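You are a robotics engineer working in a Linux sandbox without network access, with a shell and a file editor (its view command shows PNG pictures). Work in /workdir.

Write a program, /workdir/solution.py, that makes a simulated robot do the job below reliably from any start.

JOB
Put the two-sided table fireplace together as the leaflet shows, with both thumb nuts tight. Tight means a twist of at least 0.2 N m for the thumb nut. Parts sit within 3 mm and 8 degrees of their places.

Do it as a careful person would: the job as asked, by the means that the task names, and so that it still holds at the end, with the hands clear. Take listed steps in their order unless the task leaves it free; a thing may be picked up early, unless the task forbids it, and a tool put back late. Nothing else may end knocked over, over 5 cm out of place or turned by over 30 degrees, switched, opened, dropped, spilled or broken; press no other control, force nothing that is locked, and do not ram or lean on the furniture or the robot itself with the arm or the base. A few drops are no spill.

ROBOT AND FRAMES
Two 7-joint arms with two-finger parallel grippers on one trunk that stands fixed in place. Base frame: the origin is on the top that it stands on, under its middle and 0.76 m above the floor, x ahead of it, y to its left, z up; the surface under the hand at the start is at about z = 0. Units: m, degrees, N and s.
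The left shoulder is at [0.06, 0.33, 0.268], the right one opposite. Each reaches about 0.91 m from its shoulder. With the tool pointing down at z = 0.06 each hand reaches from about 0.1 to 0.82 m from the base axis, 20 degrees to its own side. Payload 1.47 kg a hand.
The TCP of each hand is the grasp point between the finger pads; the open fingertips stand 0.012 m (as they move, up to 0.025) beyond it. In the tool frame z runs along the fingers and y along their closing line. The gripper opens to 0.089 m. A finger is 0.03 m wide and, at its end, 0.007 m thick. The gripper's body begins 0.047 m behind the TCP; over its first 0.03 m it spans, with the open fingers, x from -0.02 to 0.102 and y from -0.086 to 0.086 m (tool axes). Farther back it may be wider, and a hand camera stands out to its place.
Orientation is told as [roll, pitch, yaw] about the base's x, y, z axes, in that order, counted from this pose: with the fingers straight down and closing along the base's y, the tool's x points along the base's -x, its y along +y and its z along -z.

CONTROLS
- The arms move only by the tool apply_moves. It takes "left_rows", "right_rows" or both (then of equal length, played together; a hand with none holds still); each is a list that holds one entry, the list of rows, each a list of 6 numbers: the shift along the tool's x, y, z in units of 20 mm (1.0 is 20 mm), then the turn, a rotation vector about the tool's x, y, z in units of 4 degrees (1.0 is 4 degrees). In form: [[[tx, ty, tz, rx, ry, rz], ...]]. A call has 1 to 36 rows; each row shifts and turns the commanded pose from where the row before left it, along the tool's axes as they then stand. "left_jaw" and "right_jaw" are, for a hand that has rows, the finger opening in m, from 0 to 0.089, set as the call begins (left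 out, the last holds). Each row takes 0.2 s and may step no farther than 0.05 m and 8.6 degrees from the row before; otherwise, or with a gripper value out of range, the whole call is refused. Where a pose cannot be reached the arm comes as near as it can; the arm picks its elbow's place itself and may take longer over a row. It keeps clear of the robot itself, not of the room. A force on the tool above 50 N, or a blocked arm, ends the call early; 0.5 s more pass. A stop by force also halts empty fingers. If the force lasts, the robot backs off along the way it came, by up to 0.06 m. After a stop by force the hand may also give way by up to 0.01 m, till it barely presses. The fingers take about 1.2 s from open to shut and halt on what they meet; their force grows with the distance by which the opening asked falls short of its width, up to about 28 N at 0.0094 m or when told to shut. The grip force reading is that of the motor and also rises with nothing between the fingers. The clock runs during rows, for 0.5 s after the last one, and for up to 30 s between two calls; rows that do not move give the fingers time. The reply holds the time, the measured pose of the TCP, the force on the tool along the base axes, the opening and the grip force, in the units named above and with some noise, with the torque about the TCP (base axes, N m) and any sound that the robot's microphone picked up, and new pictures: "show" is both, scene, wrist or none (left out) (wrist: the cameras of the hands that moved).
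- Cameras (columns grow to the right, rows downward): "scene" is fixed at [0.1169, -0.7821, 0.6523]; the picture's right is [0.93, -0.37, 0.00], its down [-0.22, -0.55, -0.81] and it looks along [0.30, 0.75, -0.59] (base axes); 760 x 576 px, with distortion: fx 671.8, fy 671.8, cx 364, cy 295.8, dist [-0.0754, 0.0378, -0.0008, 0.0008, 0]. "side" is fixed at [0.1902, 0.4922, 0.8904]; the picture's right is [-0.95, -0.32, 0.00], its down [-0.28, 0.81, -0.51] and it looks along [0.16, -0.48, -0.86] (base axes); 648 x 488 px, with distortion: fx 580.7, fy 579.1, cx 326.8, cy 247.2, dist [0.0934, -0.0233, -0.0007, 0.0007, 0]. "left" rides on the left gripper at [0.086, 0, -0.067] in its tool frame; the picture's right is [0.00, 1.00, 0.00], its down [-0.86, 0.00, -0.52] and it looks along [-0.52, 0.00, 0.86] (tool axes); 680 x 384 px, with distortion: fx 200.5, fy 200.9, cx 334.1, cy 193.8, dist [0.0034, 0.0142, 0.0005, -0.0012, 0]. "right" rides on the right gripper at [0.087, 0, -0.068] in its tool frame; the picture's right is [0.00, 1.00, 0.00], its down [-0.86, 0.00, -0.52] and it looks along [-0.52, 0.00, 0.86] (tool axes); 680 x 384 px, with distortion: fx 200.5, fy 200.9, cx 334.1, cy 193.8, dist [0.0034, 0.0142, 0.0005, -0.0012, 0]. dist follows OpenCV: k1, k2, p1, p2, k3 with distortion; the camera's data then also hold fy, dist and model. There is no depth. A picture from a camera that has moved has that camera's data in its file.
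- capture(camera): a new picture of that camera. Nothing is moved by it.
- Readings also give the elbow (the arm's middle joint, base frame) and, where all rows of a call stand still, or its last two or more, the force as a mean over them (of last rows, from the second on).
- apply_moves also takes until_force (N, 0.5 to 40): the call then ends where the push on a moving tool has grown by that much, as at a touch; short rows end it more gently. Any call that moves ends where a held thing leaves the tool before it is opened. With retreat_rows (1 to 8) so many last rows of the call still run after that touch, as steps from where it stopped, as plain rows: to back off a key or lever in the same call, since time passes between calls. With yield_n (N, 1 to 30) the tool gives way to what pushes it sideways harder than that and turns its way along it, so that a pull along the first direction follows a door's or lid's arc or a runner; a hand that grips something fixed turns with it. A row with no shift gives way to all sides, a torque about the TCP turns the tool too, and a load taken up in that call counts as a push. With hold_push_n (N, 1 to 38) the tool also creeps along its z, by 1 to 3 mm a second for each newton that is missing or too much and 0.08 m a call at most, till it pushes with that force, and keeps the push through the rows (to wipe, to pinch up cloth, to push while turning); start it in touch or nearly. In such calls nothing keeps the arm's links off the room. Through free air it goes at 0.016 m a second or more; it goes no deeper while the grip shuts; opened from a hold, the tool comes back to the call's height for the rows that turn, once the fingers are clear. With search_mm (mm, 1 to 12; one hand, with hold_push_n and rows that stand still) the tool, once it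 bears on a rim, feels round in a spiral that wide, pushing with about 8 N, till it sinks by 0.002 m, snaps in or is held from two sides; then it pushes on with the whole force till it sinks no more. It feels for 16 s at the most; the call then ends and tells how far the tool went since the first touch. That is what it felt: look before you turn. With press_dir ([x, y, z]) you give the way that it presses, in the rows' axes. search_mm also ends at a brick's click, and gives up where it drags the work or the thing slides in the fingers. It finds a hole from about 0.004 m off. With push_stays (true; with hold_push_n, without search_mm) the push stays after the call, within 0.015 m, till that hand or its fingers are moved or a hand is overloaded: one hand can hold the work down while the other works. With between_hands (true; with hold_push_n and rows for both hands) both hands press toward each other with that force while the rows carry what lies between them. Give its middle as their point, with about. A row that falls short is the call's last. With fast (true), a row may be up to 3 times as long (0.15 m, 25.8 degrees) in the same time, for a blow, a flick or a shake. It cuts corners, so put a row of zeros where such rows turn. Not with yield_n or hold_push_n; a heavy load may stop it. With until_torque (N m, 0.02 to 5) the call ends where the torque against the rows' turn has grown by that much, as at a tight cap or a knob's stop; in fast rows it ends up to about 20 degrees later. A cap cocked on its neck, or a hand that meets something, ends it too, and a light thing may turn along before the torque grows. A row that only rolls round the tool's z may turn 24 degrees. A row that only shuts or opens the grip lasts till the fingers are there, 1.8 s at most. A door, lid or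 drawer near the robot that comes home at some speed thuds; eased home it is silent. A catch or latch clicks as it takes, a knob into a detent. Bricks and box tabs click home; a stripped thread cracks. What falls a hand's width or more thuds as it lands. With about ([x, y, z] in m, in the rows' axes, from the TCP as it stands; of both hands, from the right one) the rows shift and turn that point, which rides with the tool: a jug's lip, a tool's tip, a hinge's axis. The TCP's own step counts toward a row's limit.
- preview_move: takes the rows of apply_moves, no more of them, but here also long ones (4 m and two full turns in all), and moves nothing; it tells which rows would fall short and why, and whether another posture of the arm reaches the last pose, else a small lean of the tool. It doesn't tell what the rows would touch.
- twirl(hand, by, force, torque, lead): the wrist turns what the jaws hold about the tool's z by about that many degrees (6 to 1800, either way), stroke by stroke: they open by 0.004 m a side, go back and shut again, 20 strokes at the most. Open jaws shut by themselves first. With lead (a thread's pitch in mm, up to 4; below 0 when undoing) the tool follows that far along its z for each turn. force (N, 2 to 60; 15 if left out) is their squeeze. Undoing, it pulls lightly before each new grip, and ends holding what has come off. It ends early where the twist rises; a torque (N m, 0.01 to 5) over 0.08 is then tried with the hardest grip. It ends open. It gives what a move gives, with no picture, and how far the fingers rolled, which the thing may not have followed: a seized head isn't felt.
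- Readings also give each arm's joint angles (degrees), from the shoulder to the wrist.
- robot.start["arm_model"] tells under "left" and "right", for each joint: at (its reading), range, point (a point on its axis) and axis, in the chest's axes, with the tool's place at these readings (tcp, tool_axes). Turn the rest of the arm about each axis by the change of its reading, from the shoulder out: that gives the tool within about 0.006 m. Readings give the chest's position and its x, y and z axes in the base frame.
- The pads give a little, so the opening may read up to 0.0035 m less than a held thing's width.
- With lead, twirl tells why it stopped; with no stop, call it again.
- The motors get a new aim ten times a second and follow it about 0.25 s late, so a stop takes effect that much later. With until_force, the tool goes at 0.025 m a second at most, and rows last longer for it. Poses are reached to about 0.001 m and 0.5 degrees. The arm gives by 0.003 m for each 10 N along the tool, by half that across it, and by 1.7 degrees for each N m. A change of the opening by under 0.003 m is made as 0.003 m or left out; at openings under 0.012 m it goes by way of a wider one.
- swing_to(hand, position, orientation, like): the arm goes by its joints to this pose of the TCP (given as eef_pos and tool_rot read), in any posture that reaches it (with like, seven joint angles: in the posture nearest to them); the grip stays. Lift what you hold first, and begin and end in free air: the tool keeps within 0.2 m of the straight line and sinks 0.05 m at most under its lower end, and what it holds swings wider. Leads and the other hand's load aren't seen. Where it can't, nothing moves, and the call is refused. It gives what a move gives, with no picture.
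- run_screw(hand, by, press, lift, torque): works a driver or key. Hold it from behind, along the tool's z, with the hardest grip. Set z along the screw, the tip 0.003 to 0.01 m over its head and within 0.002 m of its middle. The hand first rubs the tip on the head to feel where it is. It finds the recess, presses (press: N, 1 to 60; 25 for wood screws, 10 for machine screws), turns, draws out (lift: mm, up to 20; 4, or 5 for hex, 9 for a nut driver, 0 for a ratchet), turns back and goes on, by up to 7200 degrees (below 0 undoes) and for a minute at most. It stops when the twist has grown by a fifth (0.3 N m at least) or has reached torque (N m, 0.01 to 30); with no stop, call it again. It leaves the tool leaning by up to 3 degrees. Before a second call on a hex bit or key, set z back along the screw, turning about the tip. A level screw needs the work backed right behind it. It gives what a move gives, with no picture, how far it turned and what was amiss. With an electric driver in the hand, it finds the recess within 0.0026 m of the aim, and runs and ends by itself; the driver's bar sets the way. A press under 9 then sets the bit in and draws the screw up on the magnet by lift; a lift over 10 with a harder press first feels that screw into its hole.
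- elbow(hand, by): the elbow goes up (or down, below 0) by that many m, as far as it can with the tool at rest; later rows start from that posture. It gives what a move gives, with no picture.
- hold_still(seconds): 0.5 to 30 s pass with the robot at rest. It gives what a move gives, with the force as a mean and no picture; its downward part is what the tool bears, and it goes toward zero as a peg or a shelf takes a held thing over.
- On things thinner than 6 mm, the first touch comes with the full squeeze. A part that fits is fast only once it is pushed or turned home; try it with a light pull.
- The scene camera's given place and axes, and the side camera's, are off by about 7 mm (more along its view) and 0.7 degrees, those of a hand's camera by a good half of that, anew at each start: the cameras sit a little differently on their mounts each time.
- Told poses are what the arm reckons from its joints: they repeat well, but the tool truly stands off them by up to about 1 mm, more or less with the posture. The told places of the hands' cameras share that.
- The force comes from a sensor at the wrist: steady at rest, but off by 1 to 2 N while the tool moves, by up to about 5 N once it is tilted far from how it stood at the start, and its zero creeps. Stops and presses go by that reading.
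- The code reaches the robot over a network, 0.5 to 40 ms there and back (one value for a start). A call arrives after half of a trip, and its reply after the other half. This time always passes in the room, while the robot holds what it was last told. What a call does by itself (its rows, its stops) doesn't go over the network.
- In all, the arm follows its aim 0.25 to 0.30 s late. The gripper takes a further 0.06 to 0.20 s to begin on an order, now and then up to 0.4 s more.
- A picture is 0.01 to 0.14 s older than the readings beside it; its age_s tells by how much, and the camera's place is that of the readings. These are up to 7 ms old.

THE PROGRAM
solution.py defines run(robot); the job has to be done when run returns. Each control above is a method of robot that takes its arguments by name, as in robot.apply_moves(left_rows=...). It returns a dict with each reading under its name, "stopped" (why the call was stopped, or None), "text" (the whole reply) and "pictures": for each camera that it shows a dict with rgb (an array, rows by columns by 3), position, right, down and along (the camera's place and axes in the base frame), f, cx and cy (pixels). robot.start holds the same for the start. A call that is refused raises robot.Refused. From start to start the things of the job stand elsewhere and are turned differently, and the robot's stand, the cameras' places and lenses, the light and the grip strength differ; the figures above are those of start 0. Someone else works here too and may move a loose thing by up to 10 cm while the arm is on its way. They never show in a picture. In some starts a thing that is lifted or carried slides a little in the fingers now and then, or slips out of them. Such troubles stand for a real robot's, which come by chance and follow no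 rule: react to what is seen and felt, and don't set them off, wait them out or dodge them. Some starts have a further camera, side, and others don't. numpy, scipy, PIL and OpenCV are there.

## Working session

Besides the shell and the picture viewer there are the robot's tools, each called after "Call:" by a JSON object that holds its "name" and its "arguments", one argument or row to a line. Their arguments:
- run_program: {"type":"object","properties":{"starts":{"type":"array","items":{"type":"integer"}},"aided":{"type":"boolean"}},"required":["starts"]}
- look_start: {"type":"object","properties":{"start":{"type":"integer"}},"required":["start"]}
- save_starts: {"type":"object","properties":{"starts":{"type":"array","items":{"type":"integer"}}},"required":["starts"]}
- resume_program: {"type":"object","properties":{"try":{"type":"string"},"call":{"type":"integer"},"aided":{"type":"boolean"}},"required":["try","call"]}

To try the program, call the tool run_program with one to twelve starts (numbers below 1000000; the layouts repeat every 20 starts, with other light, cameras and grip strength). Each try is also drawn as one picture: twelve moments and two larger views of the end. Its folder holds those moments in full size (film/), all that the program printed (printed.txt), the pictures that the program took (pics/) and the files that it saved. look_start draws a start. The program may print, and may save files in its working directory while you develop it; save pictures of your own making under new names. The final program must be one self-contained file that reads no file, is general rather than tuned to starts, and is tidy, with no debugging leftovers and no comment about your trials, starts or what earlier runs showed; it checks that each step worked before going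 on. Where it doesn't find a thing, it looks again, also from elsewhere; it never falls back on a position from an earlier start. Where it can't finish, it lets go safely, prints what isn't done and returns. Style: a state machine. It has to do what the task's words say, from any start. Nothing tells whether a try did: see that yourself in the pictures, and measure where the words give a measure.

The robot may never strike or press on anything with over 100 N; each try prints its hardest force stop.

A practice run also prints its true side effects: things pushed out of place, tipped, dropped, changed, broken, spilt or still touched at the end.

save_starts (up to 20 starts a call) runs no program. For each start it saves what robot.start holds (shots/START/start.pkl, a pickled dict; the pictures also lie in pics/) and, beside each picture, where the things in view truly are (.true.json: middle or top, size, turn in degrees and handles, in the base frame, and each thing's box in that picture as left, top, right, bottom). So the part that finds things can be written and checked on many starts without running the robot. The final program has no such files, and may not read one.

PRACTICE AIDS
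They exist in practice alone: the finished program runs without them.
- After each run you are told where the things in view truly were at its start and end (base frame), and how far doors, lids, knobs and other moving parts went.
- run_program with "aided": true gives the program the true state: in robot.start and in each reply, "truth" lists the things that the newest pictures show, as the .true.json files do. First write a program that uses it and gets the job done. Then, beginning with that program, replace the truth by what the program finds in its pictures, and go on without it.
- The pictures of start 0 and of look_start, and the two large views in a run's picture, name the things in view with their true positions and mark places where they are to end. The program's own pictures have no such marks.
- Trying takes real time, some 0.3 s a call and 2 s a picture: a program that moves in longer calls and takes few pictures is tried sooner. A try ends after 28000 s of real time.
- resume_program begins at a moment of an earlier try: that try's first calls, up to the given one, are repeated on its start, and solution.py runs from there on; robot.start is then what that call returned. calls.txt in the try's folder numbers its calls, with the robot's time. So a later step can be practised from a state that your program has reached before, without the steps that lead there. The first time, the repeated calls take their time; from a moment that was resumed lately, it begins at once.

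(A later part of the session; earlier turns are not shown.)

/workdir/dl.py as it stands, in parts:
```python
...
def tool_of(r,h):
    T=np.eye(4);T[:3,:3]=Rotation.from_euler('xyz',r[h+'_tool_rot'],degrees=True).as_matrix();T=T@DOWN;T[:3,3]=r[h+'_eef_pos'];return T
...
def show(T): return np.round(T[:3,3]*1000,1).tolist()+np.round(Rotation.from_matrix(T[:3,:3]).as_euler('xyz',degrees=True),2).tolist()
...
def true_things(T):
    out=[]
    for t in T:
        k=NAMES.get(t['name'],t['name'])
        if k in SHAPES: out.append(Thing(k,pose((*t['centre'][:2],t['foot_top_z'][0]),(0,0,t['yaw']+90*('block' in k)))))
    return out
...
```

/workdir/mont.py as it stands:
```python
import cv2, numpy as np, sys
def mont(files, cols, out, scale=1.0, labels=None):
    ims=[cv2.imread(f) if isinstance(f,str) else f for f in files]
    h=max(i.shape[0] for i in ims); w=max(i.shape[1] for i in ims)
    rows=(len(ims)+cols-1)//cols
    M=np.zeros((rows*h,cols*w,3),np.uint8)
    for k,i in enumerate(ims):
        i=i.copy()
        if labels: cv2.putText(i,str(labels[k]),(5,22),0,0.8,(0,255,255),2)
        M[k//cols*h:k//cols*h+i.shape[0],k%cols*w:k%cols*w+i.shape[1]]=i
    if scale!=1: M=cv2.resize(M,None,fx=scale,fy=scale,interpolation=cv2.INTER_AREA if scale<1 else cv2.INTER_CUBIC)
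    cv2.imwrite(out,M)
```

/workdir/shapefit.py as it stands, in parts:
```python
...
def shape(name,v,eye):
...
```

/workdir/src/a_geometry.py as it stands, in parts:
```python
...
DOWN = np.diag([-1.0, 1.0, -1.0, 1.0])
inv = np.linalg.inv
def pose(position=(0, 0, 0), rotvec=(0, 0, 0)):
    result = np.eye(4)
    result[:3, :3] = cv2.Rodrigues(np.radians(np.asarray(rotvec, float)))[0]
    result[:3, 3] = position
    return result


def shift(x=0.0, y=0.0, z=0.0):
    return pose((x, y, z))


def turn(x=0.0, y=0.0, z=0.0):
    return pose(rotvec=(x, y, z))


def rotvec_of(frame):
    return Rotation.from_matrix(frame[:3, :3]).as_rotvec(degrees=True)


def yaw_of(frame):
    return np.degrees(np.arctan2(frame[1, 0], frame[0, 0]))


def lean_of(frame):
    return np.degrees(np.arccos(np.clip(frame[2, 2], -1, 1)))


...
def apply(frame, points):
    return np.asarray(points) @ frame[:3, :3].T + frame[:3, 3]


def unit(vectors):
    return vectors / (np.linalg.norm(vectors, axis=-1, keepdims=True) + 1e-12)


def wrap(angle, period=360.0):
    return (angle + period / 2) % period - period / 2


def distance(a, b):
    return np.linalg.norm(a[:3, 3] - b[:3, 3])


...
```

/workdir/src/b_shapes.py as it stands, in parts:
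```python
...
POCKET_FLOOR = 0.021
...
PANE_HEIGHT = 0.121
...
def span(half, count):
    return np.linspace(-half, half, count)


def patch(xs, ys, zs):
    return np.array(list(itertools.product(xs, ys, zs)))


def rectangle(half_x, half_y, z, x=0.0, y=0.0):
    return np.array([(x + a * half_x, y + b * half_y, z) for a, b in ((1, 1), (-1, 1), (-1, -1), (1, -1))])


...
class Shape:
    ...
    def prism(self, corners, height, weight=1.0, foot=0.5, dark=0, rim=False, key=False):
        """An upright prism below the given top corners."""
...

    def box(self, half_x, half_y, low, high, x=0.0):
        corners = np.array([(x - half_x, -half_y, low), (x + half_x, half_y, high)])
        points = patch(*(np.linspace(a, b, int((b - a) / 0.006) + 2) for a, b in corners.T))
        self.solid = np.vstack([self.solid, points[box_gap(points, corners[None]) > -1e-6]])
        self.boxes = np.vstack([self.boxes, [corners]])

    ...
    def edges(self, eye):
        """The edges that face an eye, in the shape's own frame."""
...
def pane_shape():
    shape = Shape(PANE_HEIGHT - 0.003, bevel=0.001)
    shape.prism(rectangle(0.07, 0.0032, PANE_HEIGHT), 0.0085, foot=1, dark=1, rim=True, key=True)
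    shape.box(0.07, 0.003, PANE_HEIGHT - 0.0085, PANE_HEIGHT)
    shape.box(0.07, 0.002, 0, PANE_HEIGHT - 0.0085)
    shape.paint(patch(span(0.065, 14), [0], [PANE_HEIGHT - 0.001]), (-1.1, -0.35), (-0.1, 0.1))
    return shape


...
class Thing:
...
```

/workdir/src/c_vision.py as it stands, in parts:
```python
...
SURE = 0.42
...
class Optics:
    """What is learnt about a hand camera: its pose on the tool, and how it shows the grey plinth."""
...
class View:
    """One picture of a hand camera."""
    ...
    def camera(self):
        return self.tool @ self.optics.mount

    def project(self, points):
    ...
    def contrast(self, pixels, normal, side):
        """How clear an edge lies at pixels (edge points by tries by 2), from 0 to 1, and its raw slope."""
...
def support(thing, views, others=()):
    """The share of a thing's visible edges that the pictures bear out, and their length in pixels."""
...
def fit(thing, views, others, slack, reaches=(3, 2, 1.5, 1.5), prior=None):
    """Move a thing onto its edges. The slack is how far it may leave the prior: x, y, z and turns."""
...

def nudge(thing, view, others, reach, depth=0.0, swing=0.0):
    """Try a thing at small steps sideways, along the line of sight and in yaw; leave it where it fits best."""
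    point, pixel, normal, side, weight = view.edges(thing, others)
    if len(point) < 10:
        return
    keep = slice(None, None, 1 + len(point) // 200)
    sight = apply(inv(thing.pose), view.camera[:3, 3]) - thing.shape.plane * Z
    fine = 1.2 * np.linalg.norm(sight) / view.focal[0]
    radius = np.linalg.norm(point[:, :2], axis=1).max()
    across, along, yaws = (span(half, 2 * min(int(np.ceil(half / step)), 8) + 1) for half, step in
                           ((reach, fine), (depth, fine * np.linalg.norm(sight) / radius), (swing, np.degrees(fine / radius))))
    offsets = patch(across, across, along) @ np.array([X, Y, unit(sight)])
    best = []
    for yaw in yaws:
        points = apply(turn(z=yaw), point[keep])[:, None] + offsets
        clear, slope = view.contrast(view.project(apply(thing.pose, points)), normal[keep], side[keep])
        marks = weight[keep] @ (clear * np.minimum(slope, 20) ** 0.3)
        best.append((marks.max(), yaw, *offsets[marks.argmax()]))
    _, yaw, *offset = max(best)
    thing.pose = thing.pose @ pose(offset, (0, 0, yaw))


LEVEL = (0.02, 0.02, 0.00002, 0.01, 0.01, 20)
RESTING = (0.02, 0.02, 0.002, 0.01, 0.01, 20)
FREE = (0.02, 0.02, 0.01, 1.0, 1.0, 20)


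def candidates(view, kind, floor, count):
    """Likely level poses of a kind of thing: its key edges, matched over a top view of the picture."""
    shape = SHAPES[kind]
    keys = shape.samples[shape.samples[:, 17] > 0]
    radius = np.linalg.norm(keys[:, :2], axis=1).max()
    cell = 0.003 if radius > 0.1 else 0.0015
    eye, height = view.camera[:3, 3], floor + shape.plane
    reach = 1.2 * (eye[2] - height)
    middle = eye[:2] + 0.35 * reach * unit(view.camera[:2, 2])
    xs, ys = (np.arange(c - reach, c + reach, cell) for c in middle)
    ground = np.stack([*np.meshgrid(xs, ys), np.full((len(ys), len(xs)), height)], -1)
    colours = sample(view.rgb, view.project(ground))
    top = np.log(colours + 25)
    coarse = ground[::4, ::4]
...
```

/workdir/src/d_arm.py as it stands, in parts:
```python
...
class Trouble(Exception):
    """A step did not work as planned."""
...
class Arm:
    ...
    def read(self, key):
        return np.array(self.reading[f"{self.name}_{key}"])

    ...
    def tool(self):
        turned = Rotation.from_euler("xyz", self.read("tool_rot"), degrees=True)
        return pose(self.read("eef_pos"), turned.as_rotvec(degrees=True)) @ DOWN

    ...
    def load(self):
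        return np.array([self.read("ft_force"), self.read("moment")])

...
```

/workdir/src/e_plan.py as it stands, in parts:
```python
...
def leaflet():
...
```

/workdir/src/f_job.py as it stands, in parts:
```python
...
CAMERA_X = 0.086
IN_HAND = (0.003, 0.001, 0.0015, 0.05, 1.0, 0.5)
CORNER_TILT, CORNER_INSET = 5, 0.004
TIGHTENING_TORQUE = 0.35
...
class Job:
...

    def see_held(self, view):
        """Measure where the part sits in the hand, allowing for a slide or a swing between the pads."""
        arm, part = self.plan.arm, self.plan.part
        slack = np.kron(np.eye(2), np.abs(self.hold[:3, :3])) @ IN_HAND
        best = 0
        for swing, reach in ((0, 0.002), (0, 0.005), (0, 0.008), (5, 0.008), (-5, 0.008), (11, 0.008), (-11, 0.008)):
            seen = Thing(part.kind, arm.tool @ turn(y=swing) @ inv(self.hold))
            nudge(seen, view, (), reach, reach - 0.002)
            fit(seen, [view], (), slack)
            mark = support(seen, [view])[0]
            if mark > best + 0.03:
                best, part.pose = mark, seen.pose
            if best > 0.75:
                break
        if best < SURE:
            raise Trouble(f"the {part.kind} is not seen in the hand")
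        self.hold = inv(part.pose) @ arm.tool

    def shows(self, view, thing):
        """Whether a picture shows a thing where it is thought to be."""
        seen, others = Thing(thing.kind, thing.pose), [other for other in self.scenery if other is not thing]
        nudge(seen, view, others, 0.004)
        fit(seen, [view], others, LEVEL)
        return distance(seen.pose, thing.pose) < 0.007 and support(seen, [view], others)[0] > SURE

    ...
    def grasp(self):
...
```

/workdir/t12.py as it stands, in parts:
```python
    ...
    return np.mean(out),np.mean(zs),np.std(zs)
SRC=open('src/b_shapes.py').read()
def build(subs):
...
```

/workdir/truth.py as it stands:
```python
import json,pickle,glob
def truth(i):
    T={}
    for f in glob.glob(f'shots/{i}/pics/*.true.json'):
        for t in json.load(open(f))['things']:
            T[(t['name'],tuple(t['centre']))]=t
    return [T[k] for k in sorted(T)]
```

View /workdir/v/m.png

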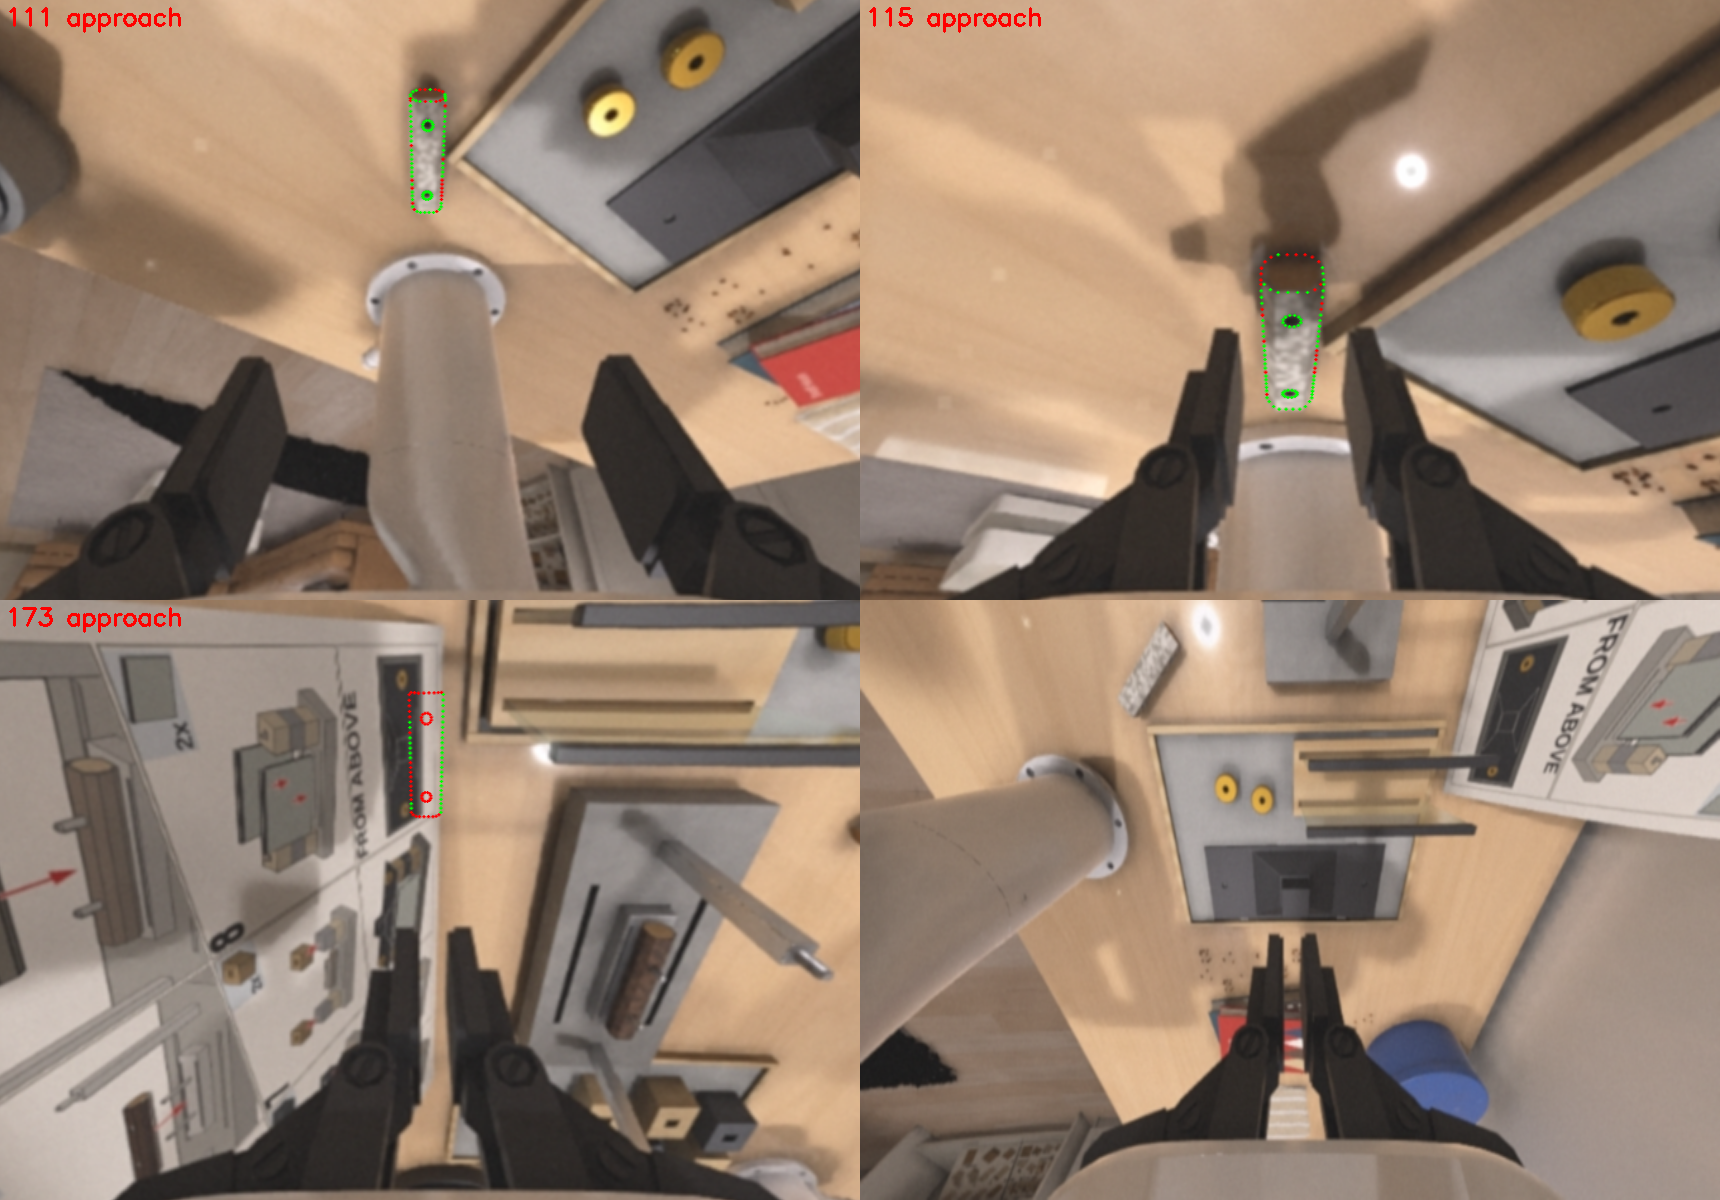

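```bash
cd /workdir && grep -l "left the tool" runs/*/printed.txt; python3 - <<'EOF'
import pickle,glob,numpy as np
for f in sorted(glob.glob('/workdir/runs/*/log.pkl')):
    try: L=pickle.load(open(f,'rb'))
    except Exception as e: continue
    L=[e for e in L if isinstance(e,dict) and 'reply' in e and 'call' in e]
    for i,e in enumerate(L):
        if 'left the tool' in str(e['reply'].get('stopped')):
            h='left' if 'left_rows' in e['args'] else 'right'
            print(f.split('/')[-2],e['n'],'step',e['step'],e['reply']['stopped'][:30],'rows',len(e['args'][h+'_rows'][0]),[(round(x['reply']['t'],1),round(x['reply'][h+'_eef_pos'][2]*1e3),x['reply'][h+'_grasp_force']) for x in L[i-2:i+1]])
EOF
```

```text
runs/008_start3/printed.txt
runs/010_start0/printed.txt
runs/013_start3/printed.txt
runs/016_start1/printed.txt
008_start3 319 step 8 stopped in row 1 (left hand):  rows 4 [(599.6, 48, 27.8), (600.7, 69, 1.5), (601.3, 74, 16.8)]
010_start0 585 step 13 stopped in row 4 (right hand): rows 4 [(1201.0, 185, 28.2), (1201.8, 185, 28.2), (1203.4, 205, 22.7)]
013_start3 81 step 1 stopped in row 4 (left hand):  rows 4 [(202.7, 36, 28.5), (204.1, 56, 28.1), (205.4, 208, 22.5)]
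016_start1 120 step 2 stopped in row 5 (right hand): rows 5 [(265.1, 32, 27.5), (266.7, 52, 28.5), (268.3, 211, 21.7)]
```

```bash
cd /workdir
python3 - <<'EOF'
p='src/c_vision.py'; s=open(p).read()
old=s[s.index('def nudge('):s.index('LEVEL = (')]
new='''def nudge(thing, view, others, reach, depth=0.0, swing=0.0):
    """Try a thing at small steps along its x and y, along the line of sight and in yaw; leave it where it fits best."""
    point, pixel, normal, side, weight = view.edges(thing, others)
    if len(point) < 10:
        return
    keep = slice(None, None, 1 + len(point) // 200)
    sight = apply(inv(thing.pose), view.camera[:3, 3]) - thing.shape.plane * Z
    fine = 1.2 * np.linalg.norm(sight) / view.focal[0]
    radius = np.linalg.norm(point[:, :2], axis=1).max()
    *halves, swing = *np.broadcast_to(reach, 2), depth, swing
    steps = fine, fine, fine * np.linalg.norm(sight) / radius
    offsets = patch(*map(comb, halves, steps)) @ np.array([X, Y, unit(sight)])
    best = []
    for yaw in comb(swing, np.degrees(fine / radius)):
        points = apply(turn(z=yaw), point[keep])[:, None] + offsets
        clear, slope = view.contrast(view.project(apply(thing.pose, points)), normal[keep], side[keep])
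        marks = weight[keep] @ (clear * np.minimum(slope, 20) ** 0.3)
        best.append((marks.max(), yaw, *offsets[marks.argmax()]))
    _, yaw, *offset = max(best)
    thing.pose = thing.pose @ pose(offset, (0, 0, yaw))


def comb(half, step):
    return span(half, 2 * min(int(np.ceil(half / step)), 30) + 1)


def refind(thing, views, others, slack):
    """Fit a thing that is about at its pose: from there, from what each picture suggests, and along its length."""
    others, best = [other for other in others if other is not thing], 0
    for view, reach, swing in [(None, 0, 0)] + [(view, 0.006, 3) for view in views] + [(views[-1], (0.025, 0), 0)]:
        seen = Thing(thing.kind, thing.pose)
        if view:
            nudge(seen, view, others, reach, swing=swing)
        fit(seen, views, others, slack)
        mark = support(seen, views, others)[0]
        if mark > best + 0.02:
            best, thing.pose = mark, seen.pose
    return best


'''
s=s.replace(old,new)
s=s.replace("    *halves, swing = *np.broadcast_to(reach, 2), depth, swing\n","    halves = *np.broadcast_to(reach, 2), depth\n")
open(p,'w').write(s)
p='src/b_shapes.py'; s=open(p).read()
s=s.replace('''    shape.prism(rectangle(0.07, 0.0032, PANE_HEIGHT), 0.0085, foot=1, dark=1, rim=True, key=True)
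''','''    shape.prism(rectangle(0.07, 0.0032, PANE_HEIGHT), 0.0085, foot=1, dark=1, rim=True, key=True)
    shape.stress_ends(10)
''')
s=s.replace('''    def box(self, half_x''','''    def stress_ends(self, factor):
        """Let the short edges across a long thing count more: they alone tell where it is lengthwise."""
        self.samples[np.abs(self.samples[:, 4]) > 0.99, 15] *= factor

    def box(self, half_x''')
open(p,'w').write(s)
EOF
cat > t33.py <<'EOF'
# approach benchmark: refind from perturbed priors vs truth
exec(open('dl.py').read())
from truth import truth
from collections import defaultdict
rng=np.random.default_rng(0); R=defaultdict(list); t0=time.time()
for run in sys.argv[1:]:
    L,C=load(run); TT=true_things(truth(int(run.split('start')[1])%20))
    for a,b in zip(C,C[1:]):
        if a['state']==b['state']=='approach' and b['n']-a['n']<=5:
            part=min((t for t in a['T'] if t.kind==a['part']),key=lambda t:np.linalg.norm(t.pose[:2,3]-a['tool'][:2,3]))
            tr=min((t for t in TT if t.kind==part.kind),key=lambda t:distance(t.pose,part.pose))
            if distance(tr.pose,part.pose)>.02: continue
            p0=part.pose; views=[a['view'],b['view']]
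            for k in range(2):
                part.pose=p0@pose((k*rng.uniform(-.015,.015)*(part.kind in('glass pane','brown log','white log','burner')),k*rng.uniform(-.002,.002),0),(0,0,k*rng.uniform(-1.5,1.5)))
                m1=refind(part,views[:1],a['T'],RESTING); m=refind(part,views,a['T'],RESTING)
                d=inv(tr.pose)@part.pose; err=(d[0,3]*1e3,d[1,3]*1e3,d[2,3]*1e3,wrap(yaw_of(d),180) if part.shape.period else 0)
                R[part.kind].append((*err,m1,m,support(part,views[1:],a['T'])[0]))
                if abs(err[0])>2.6 or abs(err[1])>3.2 or abs(err[3])>1.3 or m<.5 or m1<.45: print(run,b['n'],part.kind,k,np.round(R[part.kind][-1],2))
            part.pose=p0
for k,v in R.items(): v=np.array(v); print(k.ljust(16),len(v),'rms',np.sqrt((v[:,:4]**2).mean(0)),'marks min',v[:,4:].min(0),'mean',v[:,4:].mean(0))
print(time.time()-t0)
EOF
(python3 t33.py 013_start3 013_start5 013_start11 014_start12 014_start6 016_start1 > /tmp/a.txt 2>&1 & python3 t33.py 016_start2 016_start8 016_start20 014_start4 014_start7 > /tmp/b.txt 2>&1; wait); cat /tmp/a.txt /tmp/b.txt
```

```text
013_start3 103 brown log 0 [-16.68  -3.59   0.5   -2.98   0.75   0.82   0.84]
013_start3 103 brown log 1 [-16.68  -3.59   0.51  -2.98   0.75   0.82   0.84]
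013_start5 359 slate block 0 [-1.    0.34  0.12 -1.77  0.73  0.77  0.79]
013_start5 359 slate block 1 [-0.99  0.34  0.12 -1.77  0.73  0.77  0.79]
013_start5 525 glass pane 0 [-0.05  3.36  0.28  0.26  0.69  0.73  0.75]
013_start5 525 glass pane 1 [-0.05  3.4   0.28  0.21  0.69  0.73  0.76]
burner           12 rms [0.75 0.63 0.88 0.27] marks min [0.59 0.71 0.79] mean [0.76 0.8  0.84]
brown log        14 rms [6.34 1.46 1.16 1.17] marks min [0.68 0.73 0.76] mean [0.73 0.78 0.8 ]
white log        12 rms [0.83 0.15 1.36 0.26] marks min [0.65 0.69 0.67] mean [0.74 0.79 0.81]
sandstone block  40 rms [0.47 0.54 0.58 0.47] marks min [0.82 0.79 0.73] mean [0.88 0.86 0.85]
slate block      22 rms [0.73 0.49 0.76 0.74] marks min [0.73 0.75 0.72] mean [0.77 0.78 0.78]
glass pane       20 rms [0.44 2.55 0.74 0.32] marks min [0.65 0.73 0.61] mean [0.8  0.81 0.82]
hood             10 rms [0.3  0.8  0.68 0.23] marks min [0.71 0.69 0.67] mean [0.76 0.73 0.7 ]
thumb nut        20 rms [0.34 0.39 1.03 0.  ] marks min [0.67 0.79 0.82] mean [0.73 0.83 0.87]
43.989492416381836
016_start20 712 glass pane 0 [-0.67  3.39 -0.21  0.52  0.77  0.86  0.94]
016_start20 712 glass pane 1 [-0.67  3.39 -0.22  0.52  0.77  0.86  0.94]
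016_start20 748 glass pane 0 [ 0.06  3.39 -0.13  0.56  0.69  0.71  0.77]
016_start20 748 glass pane 1 [ 0.05  3.39 -0.12  0.55  0.69  0.71  0.77]
burner           10 rms [0.63 0.48 0.72 0.24] marks min [0.61 0.73 0.81] mean [0.73 0.8  0.85]
brown log        14 rms [1.08 0.68 1.67 0.14] marks min [0.68 0.68 0.69] mean [0.72 0.76 0.77]
white log        10 rms [0.66 0.37 1.45 0.23] marks min [0.69 0.76 0.77] mean [0.73 0.8  0.83]
sandstone block  36 rms [0.54 0.74 0.63 0.34] marks min [0.81 0.73 0.68] mean [0.87 0.85 0.84]
slate block      20 rms [0.65 0.62 0.9  0.36] marks min [0.73 0.69 0.65] mean [0.77 0.77 0.76]
glass pane       14 rms [0.62 2.83 2.05 0.37] marks min [0.69 0.71 0.77] mean [0.8  0.82 0.87]
hood             4 rms [0.33 0.63 1.11 0.42] marks min [0.73 0.7  0.68] mean [0.74 0.71 0.69]
thumb nut        8 rms [0.21 1.15 1.25 0.  ] marks min [0.68 0.78 0.8 ] mean [0.73 0.82 0.84]
35.008543491363525
```

```bash
cd /workdir && sed -i "s/^for k,v in R.items().*/for k,v in R.items(): v=np.array(v); print(k.ljust(16),len(v),'z',np.round(v[::2,2],1).tolist())/; s/for k in range(2):/for k in (0,0):/; s/if abs(err\[0\])>2.6.*//" t33.py && (python3 t33.py 013_start3 013_start5 013_start11 014_start12 014_start6 016_start1 > /tmp/a.txt 2>&1 & python3 t33.py 016_start2 016_start8 016_start20 014_start4 014_start7 > /tmp/b.txt 2>&1; wait); cat /tmp/a.txt /tmp/b.txt
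```

```text
burner           12 z [-1.2, -0.4, -0.3, -0.5, -1.0, -1.4]
brown log        14 z [0.7, 0.5, 1.8, 1.5, 1.1, 1.0, 0.9]
white log        12 z [1.5, 1.4, 1.5, 1.2, 1.2, 1.3]
sandstone block  40 z [-0.8, -0.6, 0.2, 0.5, 0.7, -0.1, 0.2, 0.7, 0.8, 0.8, 0.5, 1.3, 0.1, -0.0, 0.6, 1.0, -0.1, -0.3, -0.2, -0.1]
slate block      22 z [-0.6, -0.5, 1.1, 0.1, 0.7, 1.2, -0.0, 0.6, 1.1, 0.7, 0.7]
glass pane       20 z [0.7, 0.8, 0.2, 0.3, 1.2, 1.5, 0.6, 0.2, 0.4, 0.5]
hood             10 z [0.8, 0.1, 0.9, 0.9, 0.2]
thumb nut        20 z [0.9, 0.9, 0.2, 0.6, 1.0, 1.1, 1.1, 1.8, 0.6, 1.3]
42.299113750457764
burner           10 z [-1.1, -0.5, 0.2, -0.9, -0.5]
brown log        14 z [0.9, 1.3, 2.0, 2.7, 0.1, 1.5, 1.8]
white log        10 z [2.0, 1.7, -0.0, 1.3, 1.4]
sandstone block  36 z [-0.0, -0.3, -0.3, 0.3, 0.2, 0.3, 0.8, 0.7, 1.3, 0.9, 1.0, -0.7, 0.0, -0.1, 0.3, 0.1, 0.2, 1.1]
slate block      20 z [0.2, 1.0, 0.5, 0.2, 1.1, 1.0, 0.6, 0.5, 1.2, 1.6]
glass pane       14 z [0.9, 0.6, 0.9, 0.3, 1.3, -0.2, -0.1]
hood             4 z [1.6, 0.0]
thumb nut        8 z [1.9, 1.7, 0.3, -0.2]
34.6587393283844
```

```bash
cd /workdir && python3 - <<'EOF'
p='src/c_vision.py'; s=open(p).read()
s=s.replace('''LEVEL = (0.02,''','''def fit_held(kind, view, hold):
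    """The support and the pose of a part in the hand, allowing for a slide or a swing between the pads."""
    axes, best, frame = np.abs(hold[:3, :3]), 0, None
    for swing, reach in ((0, 0.002), (0, 0.005), *itertools.product((0, 4, -4, 8, -8, 13, -13), [0.015])):
        seen = Thing(kind, view.tool @ turn(y=swing) @ inv(hold))
        nudge(seen, view, (), axes[:2, :2] @ (reach, 0.0005), reach - 0.002)
        fit(seen, [view], (), np.kron(np.eye(2), axes) @ IN_HAND)
        mark = support(seen, [view])[0]
        if mark > best + 0.03 + 3 * reach:
            best, frame = mark, seen.pose
        if best > 0.75:
            break
    return best, frame


IN_HAND = (0.003, 0.001, 0.0015, 0.05, 1.0, 0.5)
LEVEL = (0.02,''')
open(p,'w').write(s)
p='src/f_job.py'; s=open(p).read()
a=s.index('    def see_held'); b=s.index('    def shows')
s=s[:a]+'''    def see_held(self, view):
        part = self.plan.part
        mark, frame = fit_held(part.kind, view, self.hold)
        if mark < SURE:
            raise Trouble(f"the {part.kind} is not seen in the hand")
        part.pose, self.hold = frame, inv(frame) @ view.tool

'''+s[b:]
s=s.replace("IN_HAND = (0.003, 0.001, 0.0015, 0.05, 1.0, 0.5)\n","")
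open(p,'w').write(s)
EOF
cat > t34.py <<'EOF'
# held benchmark: fit_held from the recorded prior and from perturbed priors
exec(open('dl.py').read())
from collections import defaultdict
rng=np.random.default_rng(0); R=defaultdict(list); t0=time.time()
for run in sys.argv[1:]:
    L,C=load(run)
    for e in C:
        if e['state']!='align' or (run=='016_start2' and e['n']>482) or (run=='016_start20' and 130<e['n']<420): continue
        v,k=e['view'],e['part']; m0,P0=fit_held(k,v,e['hold']); H0=inv(P0)@v.tool
        H=H0@turn(y=rng.uniform(-7,7))@shift(rng.uniform(-.004,.004),0,rng.uniform(-.002,.007))
        m1,P1=fit_held(k,v,H); d=inv(H0)@inv(P0)@P1@H0; d0=e['grasp']@inv(H0)
        dp=(inv(v.tool)@P1-inv(v.tool)@P0)[:3,3]*1e3
        R[k].append((m0,m1,dp[0],dp[1],dp[2],rotvec_of(d)[1]))
        if m0<.55 or abs(dp[0])>2.2 or abs(dp[2])>3 or abs(d0[0,3])>.004: print(run,e['n'],k,np.round(R[k][-1],2),'vs nominal',show(d0))
for k,v in R.items(): v=np.array(v); print(k.ljust(16),len(v),'marks min',v[:,:2].min(0),'mean',v[:,:2].mean(0),'rms',np.sqrt((v[:,2:]**2).mean(0)))
print(time.time()-t0)
EOF
(timeout 570 python3 t34.py 013_start3 013_start5 014_start12 014_start6 > /tmp/a.txt 2>&1 & timeout 570 python3 t34.py 016_start2 016_start8 016_start20 014_start4 > /tmp/b.txt 2>&1; wait); cat /tmp/a.txt /tmp/b.txt
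```

```text
013_start3 115 brown log [ 0.78  0.81 -3.1  -0.02  2.87 -2.51] vs nominal [-1.4, 0.1, 0.6, 0.01, -0.14, -0.22]
013_start3 403 glass pane [ 0.85  0.84  2.93 -0.01 -1.75  1.19] vs nominal [1.6, 0.2, 1.7, 0.0, -0.43, 0.16]
013_start3 407 glass pane [ 0.91  0.83 -6.35 -0.15  3.46 -2.64] vs nominal [1.2, 0.1, 1.4, -0.0, -0.26, 0.21]
013_start3 438 glass pane [ 0.81  0.88 -5.33  0.07 -3.61 -2.76] vs nominal [-0.3, 0.0, 3.0, 0.0, 0.41, 0.27]
013_start3 535 thumb nut [ 0.88  0.75 -4.67  0.03  3.32 -5.17] vs nominal [0.7, 0.2, -0.1, -0.0, 0.35, -0.0]
013_start5 502 glass pane [ 0.67  0.62  7.98  0.05 -4.54  3.14] vs nominal [-2.5, 0.2, -2.4, 0.0, 1.42, -0.03]
013_start5 533 glass pane [ 0.93  0.86 -9.8   0.24 -3.15 -4.74] vs nominal [0.5, 0.1, -0.2, -0.0, -0.03, 0.1]
013_start5 537 glass pane [  0.87   0.8  -13.3    0.06  -3.3   -6.39] vs nominal [0.3, 0.1, -0.3, 0.0, 0.07, 0.19]
013_start5 567 hood [ 0.54  0.54 -0.04 -0.02 -0.17 -0.55] vs nominal [0.5, -0.6, -0.6, 0.13, -0.03, 0.11]
013_start5 595 thumb nut [ 0.77  0.75 -2.38 -0.05  1.77 -1.76] vs nominal [-0.7, -0.1, 1.3, -0.0, 0.03, -0.0]
014_start12 337 glass pane [ 0.82  0.78 -4.4  -0.01 -2.19 -1.77] vs nominal [-24.8, 0.3, 7.3, -0.01, 12.47, -0.03]
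014_start12 341 glass pane [ 0.88  0.87 -9.18 -0.08 -2.2  -4.44] vs nominal [-0.7, 0.1, 0.7, -0.0, 0.47, 0.06]
014_start12 372 glass pane [  0.91   0.86 -12.73   0.12  -5.59  -6.38] vs nominal [0.4, 0.1, 1.6, -0.0, -0.1, 0.1]
014_start12 475 thumb nut [ 0.76  0.71 -3.09 -0.12  2.47 -2.6 ] vs nominal [1.9, 1.5, 3.4, -0.13, 0.02, 0.0]
014_start6 126 white log [ 0.82  0.75  2.28 -0.06 -2.33  2.08] vs nominal [-1.1, -0.0, 0.6, -0.0, 0.44, 0.19]
014_start6 344 glass pane [ 0.76  0.79 -3.64  0.03  1.94 -1.39] vs nominal [-0.7, 0.0, 1.5, 0.0, 0.24, 0.06]
014_start6 348 glass pane [ 0.81  0.78  3.81 -0.15 -2.34  1.39] vs nominal [-5.0, 0.1, 4.2, 0.0, 1.81, 0.28]
014_start6 380 glass pane [ 0.9   0.89 -6.63  0.03 -1.35 -3.09] vs nominal [0.2, 0.0, 1.3, -0.0, -0.19, 0.18]
014_start6 384 glass pane [ 0.81  0.8  -2.05  0.15 -5.4  -1.52] vs nominal [6.2, -0.0, 2.2, -0.01, -2.97, 0.13]
014_start6 454 thumb nut [ 0.87  0.86  2.43 -0.09 -2.09  1.32] vs nominal [1.3, 0.4, 0.5, -0.04, 0.06, -0.0]
014_start6 458 thumb nut [ 0.83  0.77  5.28 -0.06 -4.16  4.2 ] vs nominal [1.6, 0.6, 0.9, -0.04, 0.04, -0.0]
014_start6 490 thumb nut [ 0.85  0.76  6.04 -0.03 -4.75  4.75] vs nominal [1.0, 0.9, -0.2, -0.07, 0.01, 0.0]
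burner           8 marks min [0.76 0.76] mean [0.81 0.81] rms [0.11 0.02 0.09 0.17]
brown log        8 marks min [0.73 0.72] mean [0.8  0.79] rms [1.15 0.01 1.06 0.93]
white log        8 marks min [0.69 0.69] mean [0.81 0.78] rms [1.02 0.06 1.   1.09]
sandstone block  32 marks min [0.73 0.73] mean [0.82 0.81] rms [0.18 0.05 0.16 0.47]
slate block      24 marks min [0.7  0.67] mean [0.78 0.77] rms [0.18 0.04 0.29 0.64]
glass pane       16 marks min [0.67 0.62] mean [0.84 0.82] rms [6.9  0.1  3.09 3.26]
hood             8 marks min [0.54 0.54] mean [0.67 0.66] rms [0.09 0.05 0.12 0.48]
thumb nut        16 marks min [0.64 0.64] mean [0.82 0.79] rms [2.77 0.07 2.14 2.73]
40.96081852912903
016_start2 117 white log [ 0.82  0.77 -5.19  0.19  3.58 -2.8 ] vs nominal [0.6, -0.1, -0.3, -0.0, 0.05, -0.01]
016_start2 416 glass pane [0.89 0.79 2.6  0.04 1.22 1.26] vs nominal [1.2, 0.1, 0.9, 0.0, -0.48, 0.03]
016_start2 420 glass pane [ 0.89  0.77 -2.41 -0.09 -2.55 -1.34] vs nominal [0.0, 0.2, 1.1, -0.0, 0.02, 0.22]
016_start2 477 glass pane [0.88 0.75 9.11 0.12 1.21 3.87] vs nominal [-14.3, -0.0, 1.1, 0.0, -0.02, 0.16]
016_start2 481 glass pane [ 0.7   0.66 14.56 -0.04 -1.77  5.58] vs nominal [15.2, 0.5, -4.7, 0.06, -12.8, -0.29]
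016_start8 355 glass pane [  0.86   0.85 -11.65  -0.05   0.31  -5.35] vs nominal [-0.9, -0.1, -3.5, 0.0, 0.27, 0.01]
016_start8 359 glass pane [ 0.89  0.83  2.63 -0.04 -1.46  1.07] vs nominal [2.4, 0.0, -5.4, 0.0, -1.06, -0.09]
016_start8 403 glass pane [ 0.89  0.84 -8.06 -0.04 -0.4  -3.77] vs nominal [4.2, -0.2, -0.5, 0.0, -1.98, -0.09]
016_start8 407 glass pane [ 0.87  0.78 -1.32  0.04  0.62  0.28] vs nominal [5.1, -0.2, 3.0, 0.0, -2.73, -0.05]
016_start8 439 glass pane [  0.91   0.82 -13.42  -0.08  -4.71  -5.97] vs nominal [3.4, -0.1, -2.9, 0.0, -1.39, -0.12]
016_start8 443 glass pane [ 0.75  0.89 -5.02 -0.06 -4.48 -2.71] vs nominal [3.1, -0.1, -2.9, 0.0, -1.28, -0.14]
016_start8 509 thumb nut [ 0.85  0.75  3.98  0.03 -2.56  6.04] vs nominal [0.8, -0.3, 1.3, 0.03, 0.08, 0.0]
016_start8 549 thumb nut [ 0.72  0.68  3.8   0.19 -2.51  5.95] vs nominal [0.3, 1.2, -1.1, -0.3, -0.28, 0.0]
016_start8 564 thumb nut [ 0.84  0.84  0.01 -0.03  0.07  0.27] vs nominal [4.1, 3.3, 1.0, -0.04, -0.61, 0.0]
016_start8 568 thumb nut [ 0.87  0.76  5.35 -0.16 -4.74  2.76] vs nominal [4.0, 3.2, 1.0, 0.1, -0.48, 0.0]
016_start20 422 brown log [ 0.72  0.72 -3.35  0.09  2.61 -0.6 ] vs nominal [0.4, -0.2, 0.1, -0.02, 0.29, -0.19]
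016_start20 756 glass pane [  0.86   0.79 -10.96  -0.06  -7.35  -5.69] vs nominal [1.3, 0.1, -0.6, 0.0, -0.44, 0.18]
burner           8 marks min [0.7 0.7] mean [0.79 0.78] rms [0.17 0.03 0.13 0.31]
brown log        11 marks min [0.7  0.69] mean [0.75 0.75] rms [1.02 0.06 0.82 0.51]
white log        8 marks min [0.8  0.77] mean [0.83 0.82] rms [1.85 0.07 1.27 1.03]
sandstone block  32 marks min [0.72 0.7 ] mean [0.82 0.8 ] rms [0.36 0.04 0.25 0.55]
slate block      16 marks min [0.68 0.67] mean [0.76 0.75] rms [0.32 0.04 0.48 0.93]
glass pane       14 marks min [0.7  0.66] mean [0.85 0.8 ] rms [7.79 0.06 2.85 3.49]
hood             4 marks min [0.66 0.67] mean [0.74 0.75] rms [0.11 0.12 0.03 0.12]
thumb nut        10 marks min [0.72 0.68] mean [0.82 0.78] rms [2.52 0.09 1.97 3.29]
36.69156861305237
```

```bash
cd /workdir && cat > t35.py <<'EOF'
# collect insertions: views, priors, final tool pose -> v/ins.pkl
exec(open('dl.py').read())
out=[]; ST=leaflet()
for run in sys.argv[1:]:
    L,C=load(run); grasp=None; al=[]; dabs=0
    for i,e in enumerate(L):
        if e['call']=='note':
            if e['note'][1]=='carry' and L[i-1]['state']=='grasp': h=e['note'][2][0]; grasp=tool_of(L[i-1]['reply'],h); al=[]; dabs=0; fresh=True
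            if e['note'][1]=='recover': fresh=False
            if e['note'][1]=='release' and fresh and len(al)==2 and e['step']<14 and dabs:
                last=[x for x in L[:i] if x['call']!='note'][-1]; a,b=al; nxt=[c for c in C if c['n']>e['n']]
                part=min((t for t in a['T'] if t.kind==a['part']),key=lambda t:np.linalg.norm(t.pose[:2,3]-grasp[:2,3]))
                if nxt: out.append(dict(run=run,n=b['n'],kind=a['part'],step=e['step'],views=[(x['reply']['pictures'][x['hand']],x['tool'],x['opening'],x['mount'],x['grey']) for x in al],hold0=a['hold'],nominal=a['grasp'],grasp=grasp,part=part.pose,hold=e['note'][3],final=tool_of(last['reply'],h),plinth=nxt[0]['T'][0].pose,things=b['things'],dabs=dabs,first=first))
        elif e['call']=='capture' and e['state']=='align': al.append(e)
        elif e['state'] in('enter','start_thread') and e['call']=='apply_moves' and 'until_force' in e['args'] and e['args']['until_force']!=4 and e['args']['until_force']!=5:
            if not dabs: first=tool_of(e['reply'],h)
            dabs+=1
pickle.dump(out,open('v/ins.pkl','wb')); print(len(out))
EOF
python3 t35.py 013_start3 013_start5 013_start11 014_start12 014_start6 014_start2 014_start4 014_start7 016_start2 016_start8 016_start20 016_start1
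cat > t36.py <<'EOF'
exec(open('dl.py').read())
from collections import defaultdict
D=pickle.load(open('v/ins.pkl','rb')); ST=leaflet()
def views_of(d):
    V=[]
    for p,t,o,m,g in d['views']: op=Optics(); op.mount,op.grey=m,g; V.append(View(p,t,o,op))
    return V
def measured(d):
    H=d['hold0']; dx=(inv(d['part']@d['nominal'])@d['grasp'])[:3,3]*(1,0,0)
    return H@pose(dx)
def err(d,H):
    st=ST[d['step']]; place=d['plinth']@(st.place if st.base=='plinth' else shift(z=POCKET_FLOOR)@st.place)
    p=(d['final']@inv(H))[:3,3]-place[:3,3]; ax=unit(d['final'][:3,0]*(1,1,0))
    return np.array([p@ax,p@np.cross(Z,ax),p[2]])*1e3
def fitted(slack,bias=0):
    def f(d):
        H=measured(d)
        for v in d['V']:
            s=Thing(d['kind'],v.tool@inv(H)); P=s.pose; ax=np.abs(H[:3,:3]); sl=np.kron(np.eye(2),ax)@slack
            nudge(s,v,(),ax[:2,:2]@(.004,.0005),.002); fit(s,[v],(),sl,prior=v.tool@inv(measured(d))); H=inv(s.pose)@v.tool
        return H
    return f
E={'used':lambda d:d['hold'],'blind':measured,'x3 z1.5':fitted((.003,.001,.0015,.05,1,.5)),'x.3 z3':fitted((.0003,.001,.003,.05,1,.5)),'x.1 z3':fitted((.0001,.001,.003,.05,1,.5)),'x.1z3 p.1':fitted((.0001,.001,.003,.05,.1,.5))}
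if __name__=='__main__':
    for d in D: d['V']=views_of(d)
    def group(d): return d['kind'].split()[-1]+(' tilt' if lean_of(d['nominal']@DOWN)>3 else '')
    for g in sorted(set(map(group,D))):
        ds=[d for d in D if group(d)==g]; print(g,len(ds),'dabs',[d['dabs'] for d in ds])
        for k,f in E.items():
            e=np.array([err(d,f(d)) for d in ds]); print('   ',k.ljust(10),'mean',e.mean(0),'sd',e.std(0),'max',np.abs(e).max(0))
EOF
python3 t36.py
```

```text
131
block 40 dabs [1, 1, 2, 1, 1, 4, 1, 2, 6, 1, 1, 3, 1, 1, 1, 1, 1, 1, 2, 1, 1, 4, 1, 2, 1, 1, 2, 1, 2, 1, 2, 4, 1, 1, 2, 1, 1, 4, 3, 1]
    used       mean [-0.2   0.02  0.41] sd [0.4  0.39 0.7 ] max [1.26 1.02 3.3 ]
    blind      mean [0.18 0.06 0.96] sd [0.51 0.37 1.94] max [1.2  0.93 8.3 ]
    x3 z1.5    mean [-0.2   0.03  0.45] sd [0.38 0.39 0.68] max [0.97 0.96 3.37]
    x.3 z3     mean [-0.01  0.02  0.58] sd [0.41 0.39 0.65] max [1.02 1.   3.42]
    x.1 z3     mean [ 0.15 -0.01  0.7 ] sd [0.49 0.38 0.66] max [1.16 1.04 3.54]
    x.1z3 p.1  mean [ 0.16 -0.    0.74] sd [0.5  0.38 0.7 ] max [1.19 1.05 4.11]
block tilt 23 dabs [2, 3, 1, 1, 12, 1, 2, 1, 2, 1, 1, 4, 3, 5, 5, 1, 3, 2, 4, 2, 1, 2, 3]
    used       mean [-0.16 -0.36  0.66] sd [0.44 0.47 1.09] max [0.86 1.59 4.79]
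    blind      mean [-0.14 -0.3   0.44] sd [0.71 0.43 1.3 ] max [1.65 1.36 4.9 ]
    x3 z1.5    mean [-0.08 -0.35  0.74] sd [0.42 0.45 1.05] max [0.81 1.59 4.79]
    x.3 z3     mean [-0.08 -0.35  0.74] sd [0.42 0.45 1.05] max [0.82 1.59 4.8 ]
    x.1 z3     mean [-0.08 -0.35  0.74] sd [0.43 0.45 1.05] max [0.81 1.59 4.8 ]
    x.1z3 p.1  mean [ 0.05 -0.35  0.77] sd [0.89 0.44 1.08] max [3.63 1.6  4.72]
burner 11 dabs [1, 1, 1, 2, 1, 1, 1, 1, 1, 1, 1]
    used       mean [-0.52  0.26 -0.44] sd [1.15 0.35 0.56] max [4.03 0.78 1.19]
    blind      mean [-0.24  0.29 -0.15] sd [1.41 0.35 0.8 ] max [4.1  0.85 1.33]
    x3 z1.5    mean [-0.52  0.25 -0.41] sd [1.15 0.35 0.6 ] max [4.04 0.79 1.16]
    x.3 z3     mean [-0.49  0.25 -0.4 ] sd [1.16 0.35 0.57] max [4.05 0.78 1.11]
    x.1 z3     mean [-0.27  0.26 -0.5 ] sd [1.35 0.35 0.64] max [4.08 0.78 1.41]
    x.1z3 p.1  mean [-0.16  0.26 -0.62] sd [1.46 0.36 0.8 ] max [4.04 0.8  2.05]
hood 7 dabs [1, 1, 1, 1, 3, 1, 1]
    used       mean [0.09 0.21 0.5 ] sd [0.33 0.22 0.57] max [0.65 0.52 1.64]
    blind      mean [0.24 0.22 0.74] sd [0.36 0.27 1.68] max [0.73 0.7  4.81]
    x3 z1.5    mean [0.19 0.11 0.63] sd [0.34 0.24 0.54] max [0.67 0.51 1.62]
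    x.3 z3     mean [0.2  0.11 0.63] sd [0.34 0.24 0.54] max [0.66 0.51 1.62]
    x.1 z3     mean [0.22 0.12 0.64] sd [0.35 0.24 0.53] max [0.68 0.51 1.6 ]
    x.1z3 p.1  mean [0.18 0.09 0.72] sd [0.35 0.23 0.55] max [0.65 0.46 1.76]
log 20 dabs [1, 3, 1, 1, 1, 1, 2, 1, 1, 1, 1, 4, 1, 3, 1, 1, 1, 1, 1, 2]
    used       mean [-0.43  0.14 -0.08] sd [0.59 0.83 0.69] max [1.86 1.3  1.45]
    blind      mean [-0.79  0.14 -0.91] sd [0.63 0.89 0.27] max [2.22 1.39 1.39]
    x3 z1.5    mean [-0.16  0.13  0.36] sd [0.68 0.86 0.61] max [1.87 1.29 1.96]
    x.3 z3     mean [-0.32  0.14  0.18] sd [0.61 0.85 0.46] max [1.9  1.29 1.27]
    x.1 z3     mean [-0.67  0.12 -0.18] sd [0.63 0.83 0.36] max [2.06 1.26 0.88]
    x.1z3 p.1  mean [-0.62  0.13 -0.3 ] sd [0.62 0.84 0.57] max [2.09 1.26 2.31]
log tilt 3 dabs [1, 2, 7]
    used       mean [0.14 0.31 0.08] sd [0.4  0.41 0.87] max [0.58 0.86 1.06]
    blind      mean [-0.76  0.36 -0.97] sd [0.81 0.54 0.03] max [1.42 1.01 0.99]
    x3 z1.5    mean [0.21 0.34 0.33] sd [0.56 0.4  0.44] max [0.95 0.85 0.9 ]
    x.3 z3     mean [-0.04  0.33  0.11] sd [0.71 0.4  0.21] max [0.95 0.84 0.27]
    x.1 z3     mean [-0.17  0.32 -0.  ] sd [0.8  0.41 0.18] max [0.99 0.84 0.22]
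    x.1z3 p.1  mean [-0.05  0.32  0.08] sd [0.73 0.41 0.19] max [0.97 0.84 0.24]
nut 13 dabs [2, 2, 1, 2, 1, 2, 1, 1, 1, 2, 1, 2, 2]
    used       mean [-0.02  0.07  5.99] sd [0.85 0.56 1.97] max [1.96 1.18 8.87]
    blind      mean [-0.55 -0.21  5.16] sd [0.69 0.7  1.53] max [1.86 1.95 6.66]
    x3 z1.5    mean [-0.08  0.05  5.96] sd [0.75 0.61 1.56] max [1.45 1.29 7.57]
    x.3 z3     mean [-0.34  0.05  5.73] sd [0.71 0.61 1.53] max [1.81 1.33 7.44]
    x.1 z3     mean [-0.4   0.05  5.68] sd [0.72 0.62 1.53] max [1.85 1.34 7.37]
    x.1z3 p.1  mean [-0.38  0.06  5.64] sd [0.72 0.6  1.54] max [1.85 1.24 7.34]
pane 14 dabs [1, 2, 1, 1, 1, 1, 2, 2, 1, 1, 3, 2, 1, 3]
    used       mean [-0.33 -0.2   0.6 ] sd [1.45 0.83 1.15] max [2.92 1.89 2.65]
    blind      mean [-0.54 -0.27  1.09] sd [0.97 0.79 2.55] max [2.58 1.96 6.64]
    x3 z1.5    mean [-0.49 -0.2   1.09] sd [1.56 0.83 1.73] max [3.18 1.94 5.11]
    x.3 z3     mean [-0.52 -0.2   1.01] sd [0.97 0.85 1.89] max [2.54 1.96 6.51]
    x.1 z3     mean [-0.53 -0.2   0.97] sd [0.96 0.85 1.86] max [2.52 1.96 6.51]
    x.1z3 p.1  mean [-0.47 -0.19  0.63] sd [0.97 0.85 1.84] max [2.52 1.95 6.63]
```

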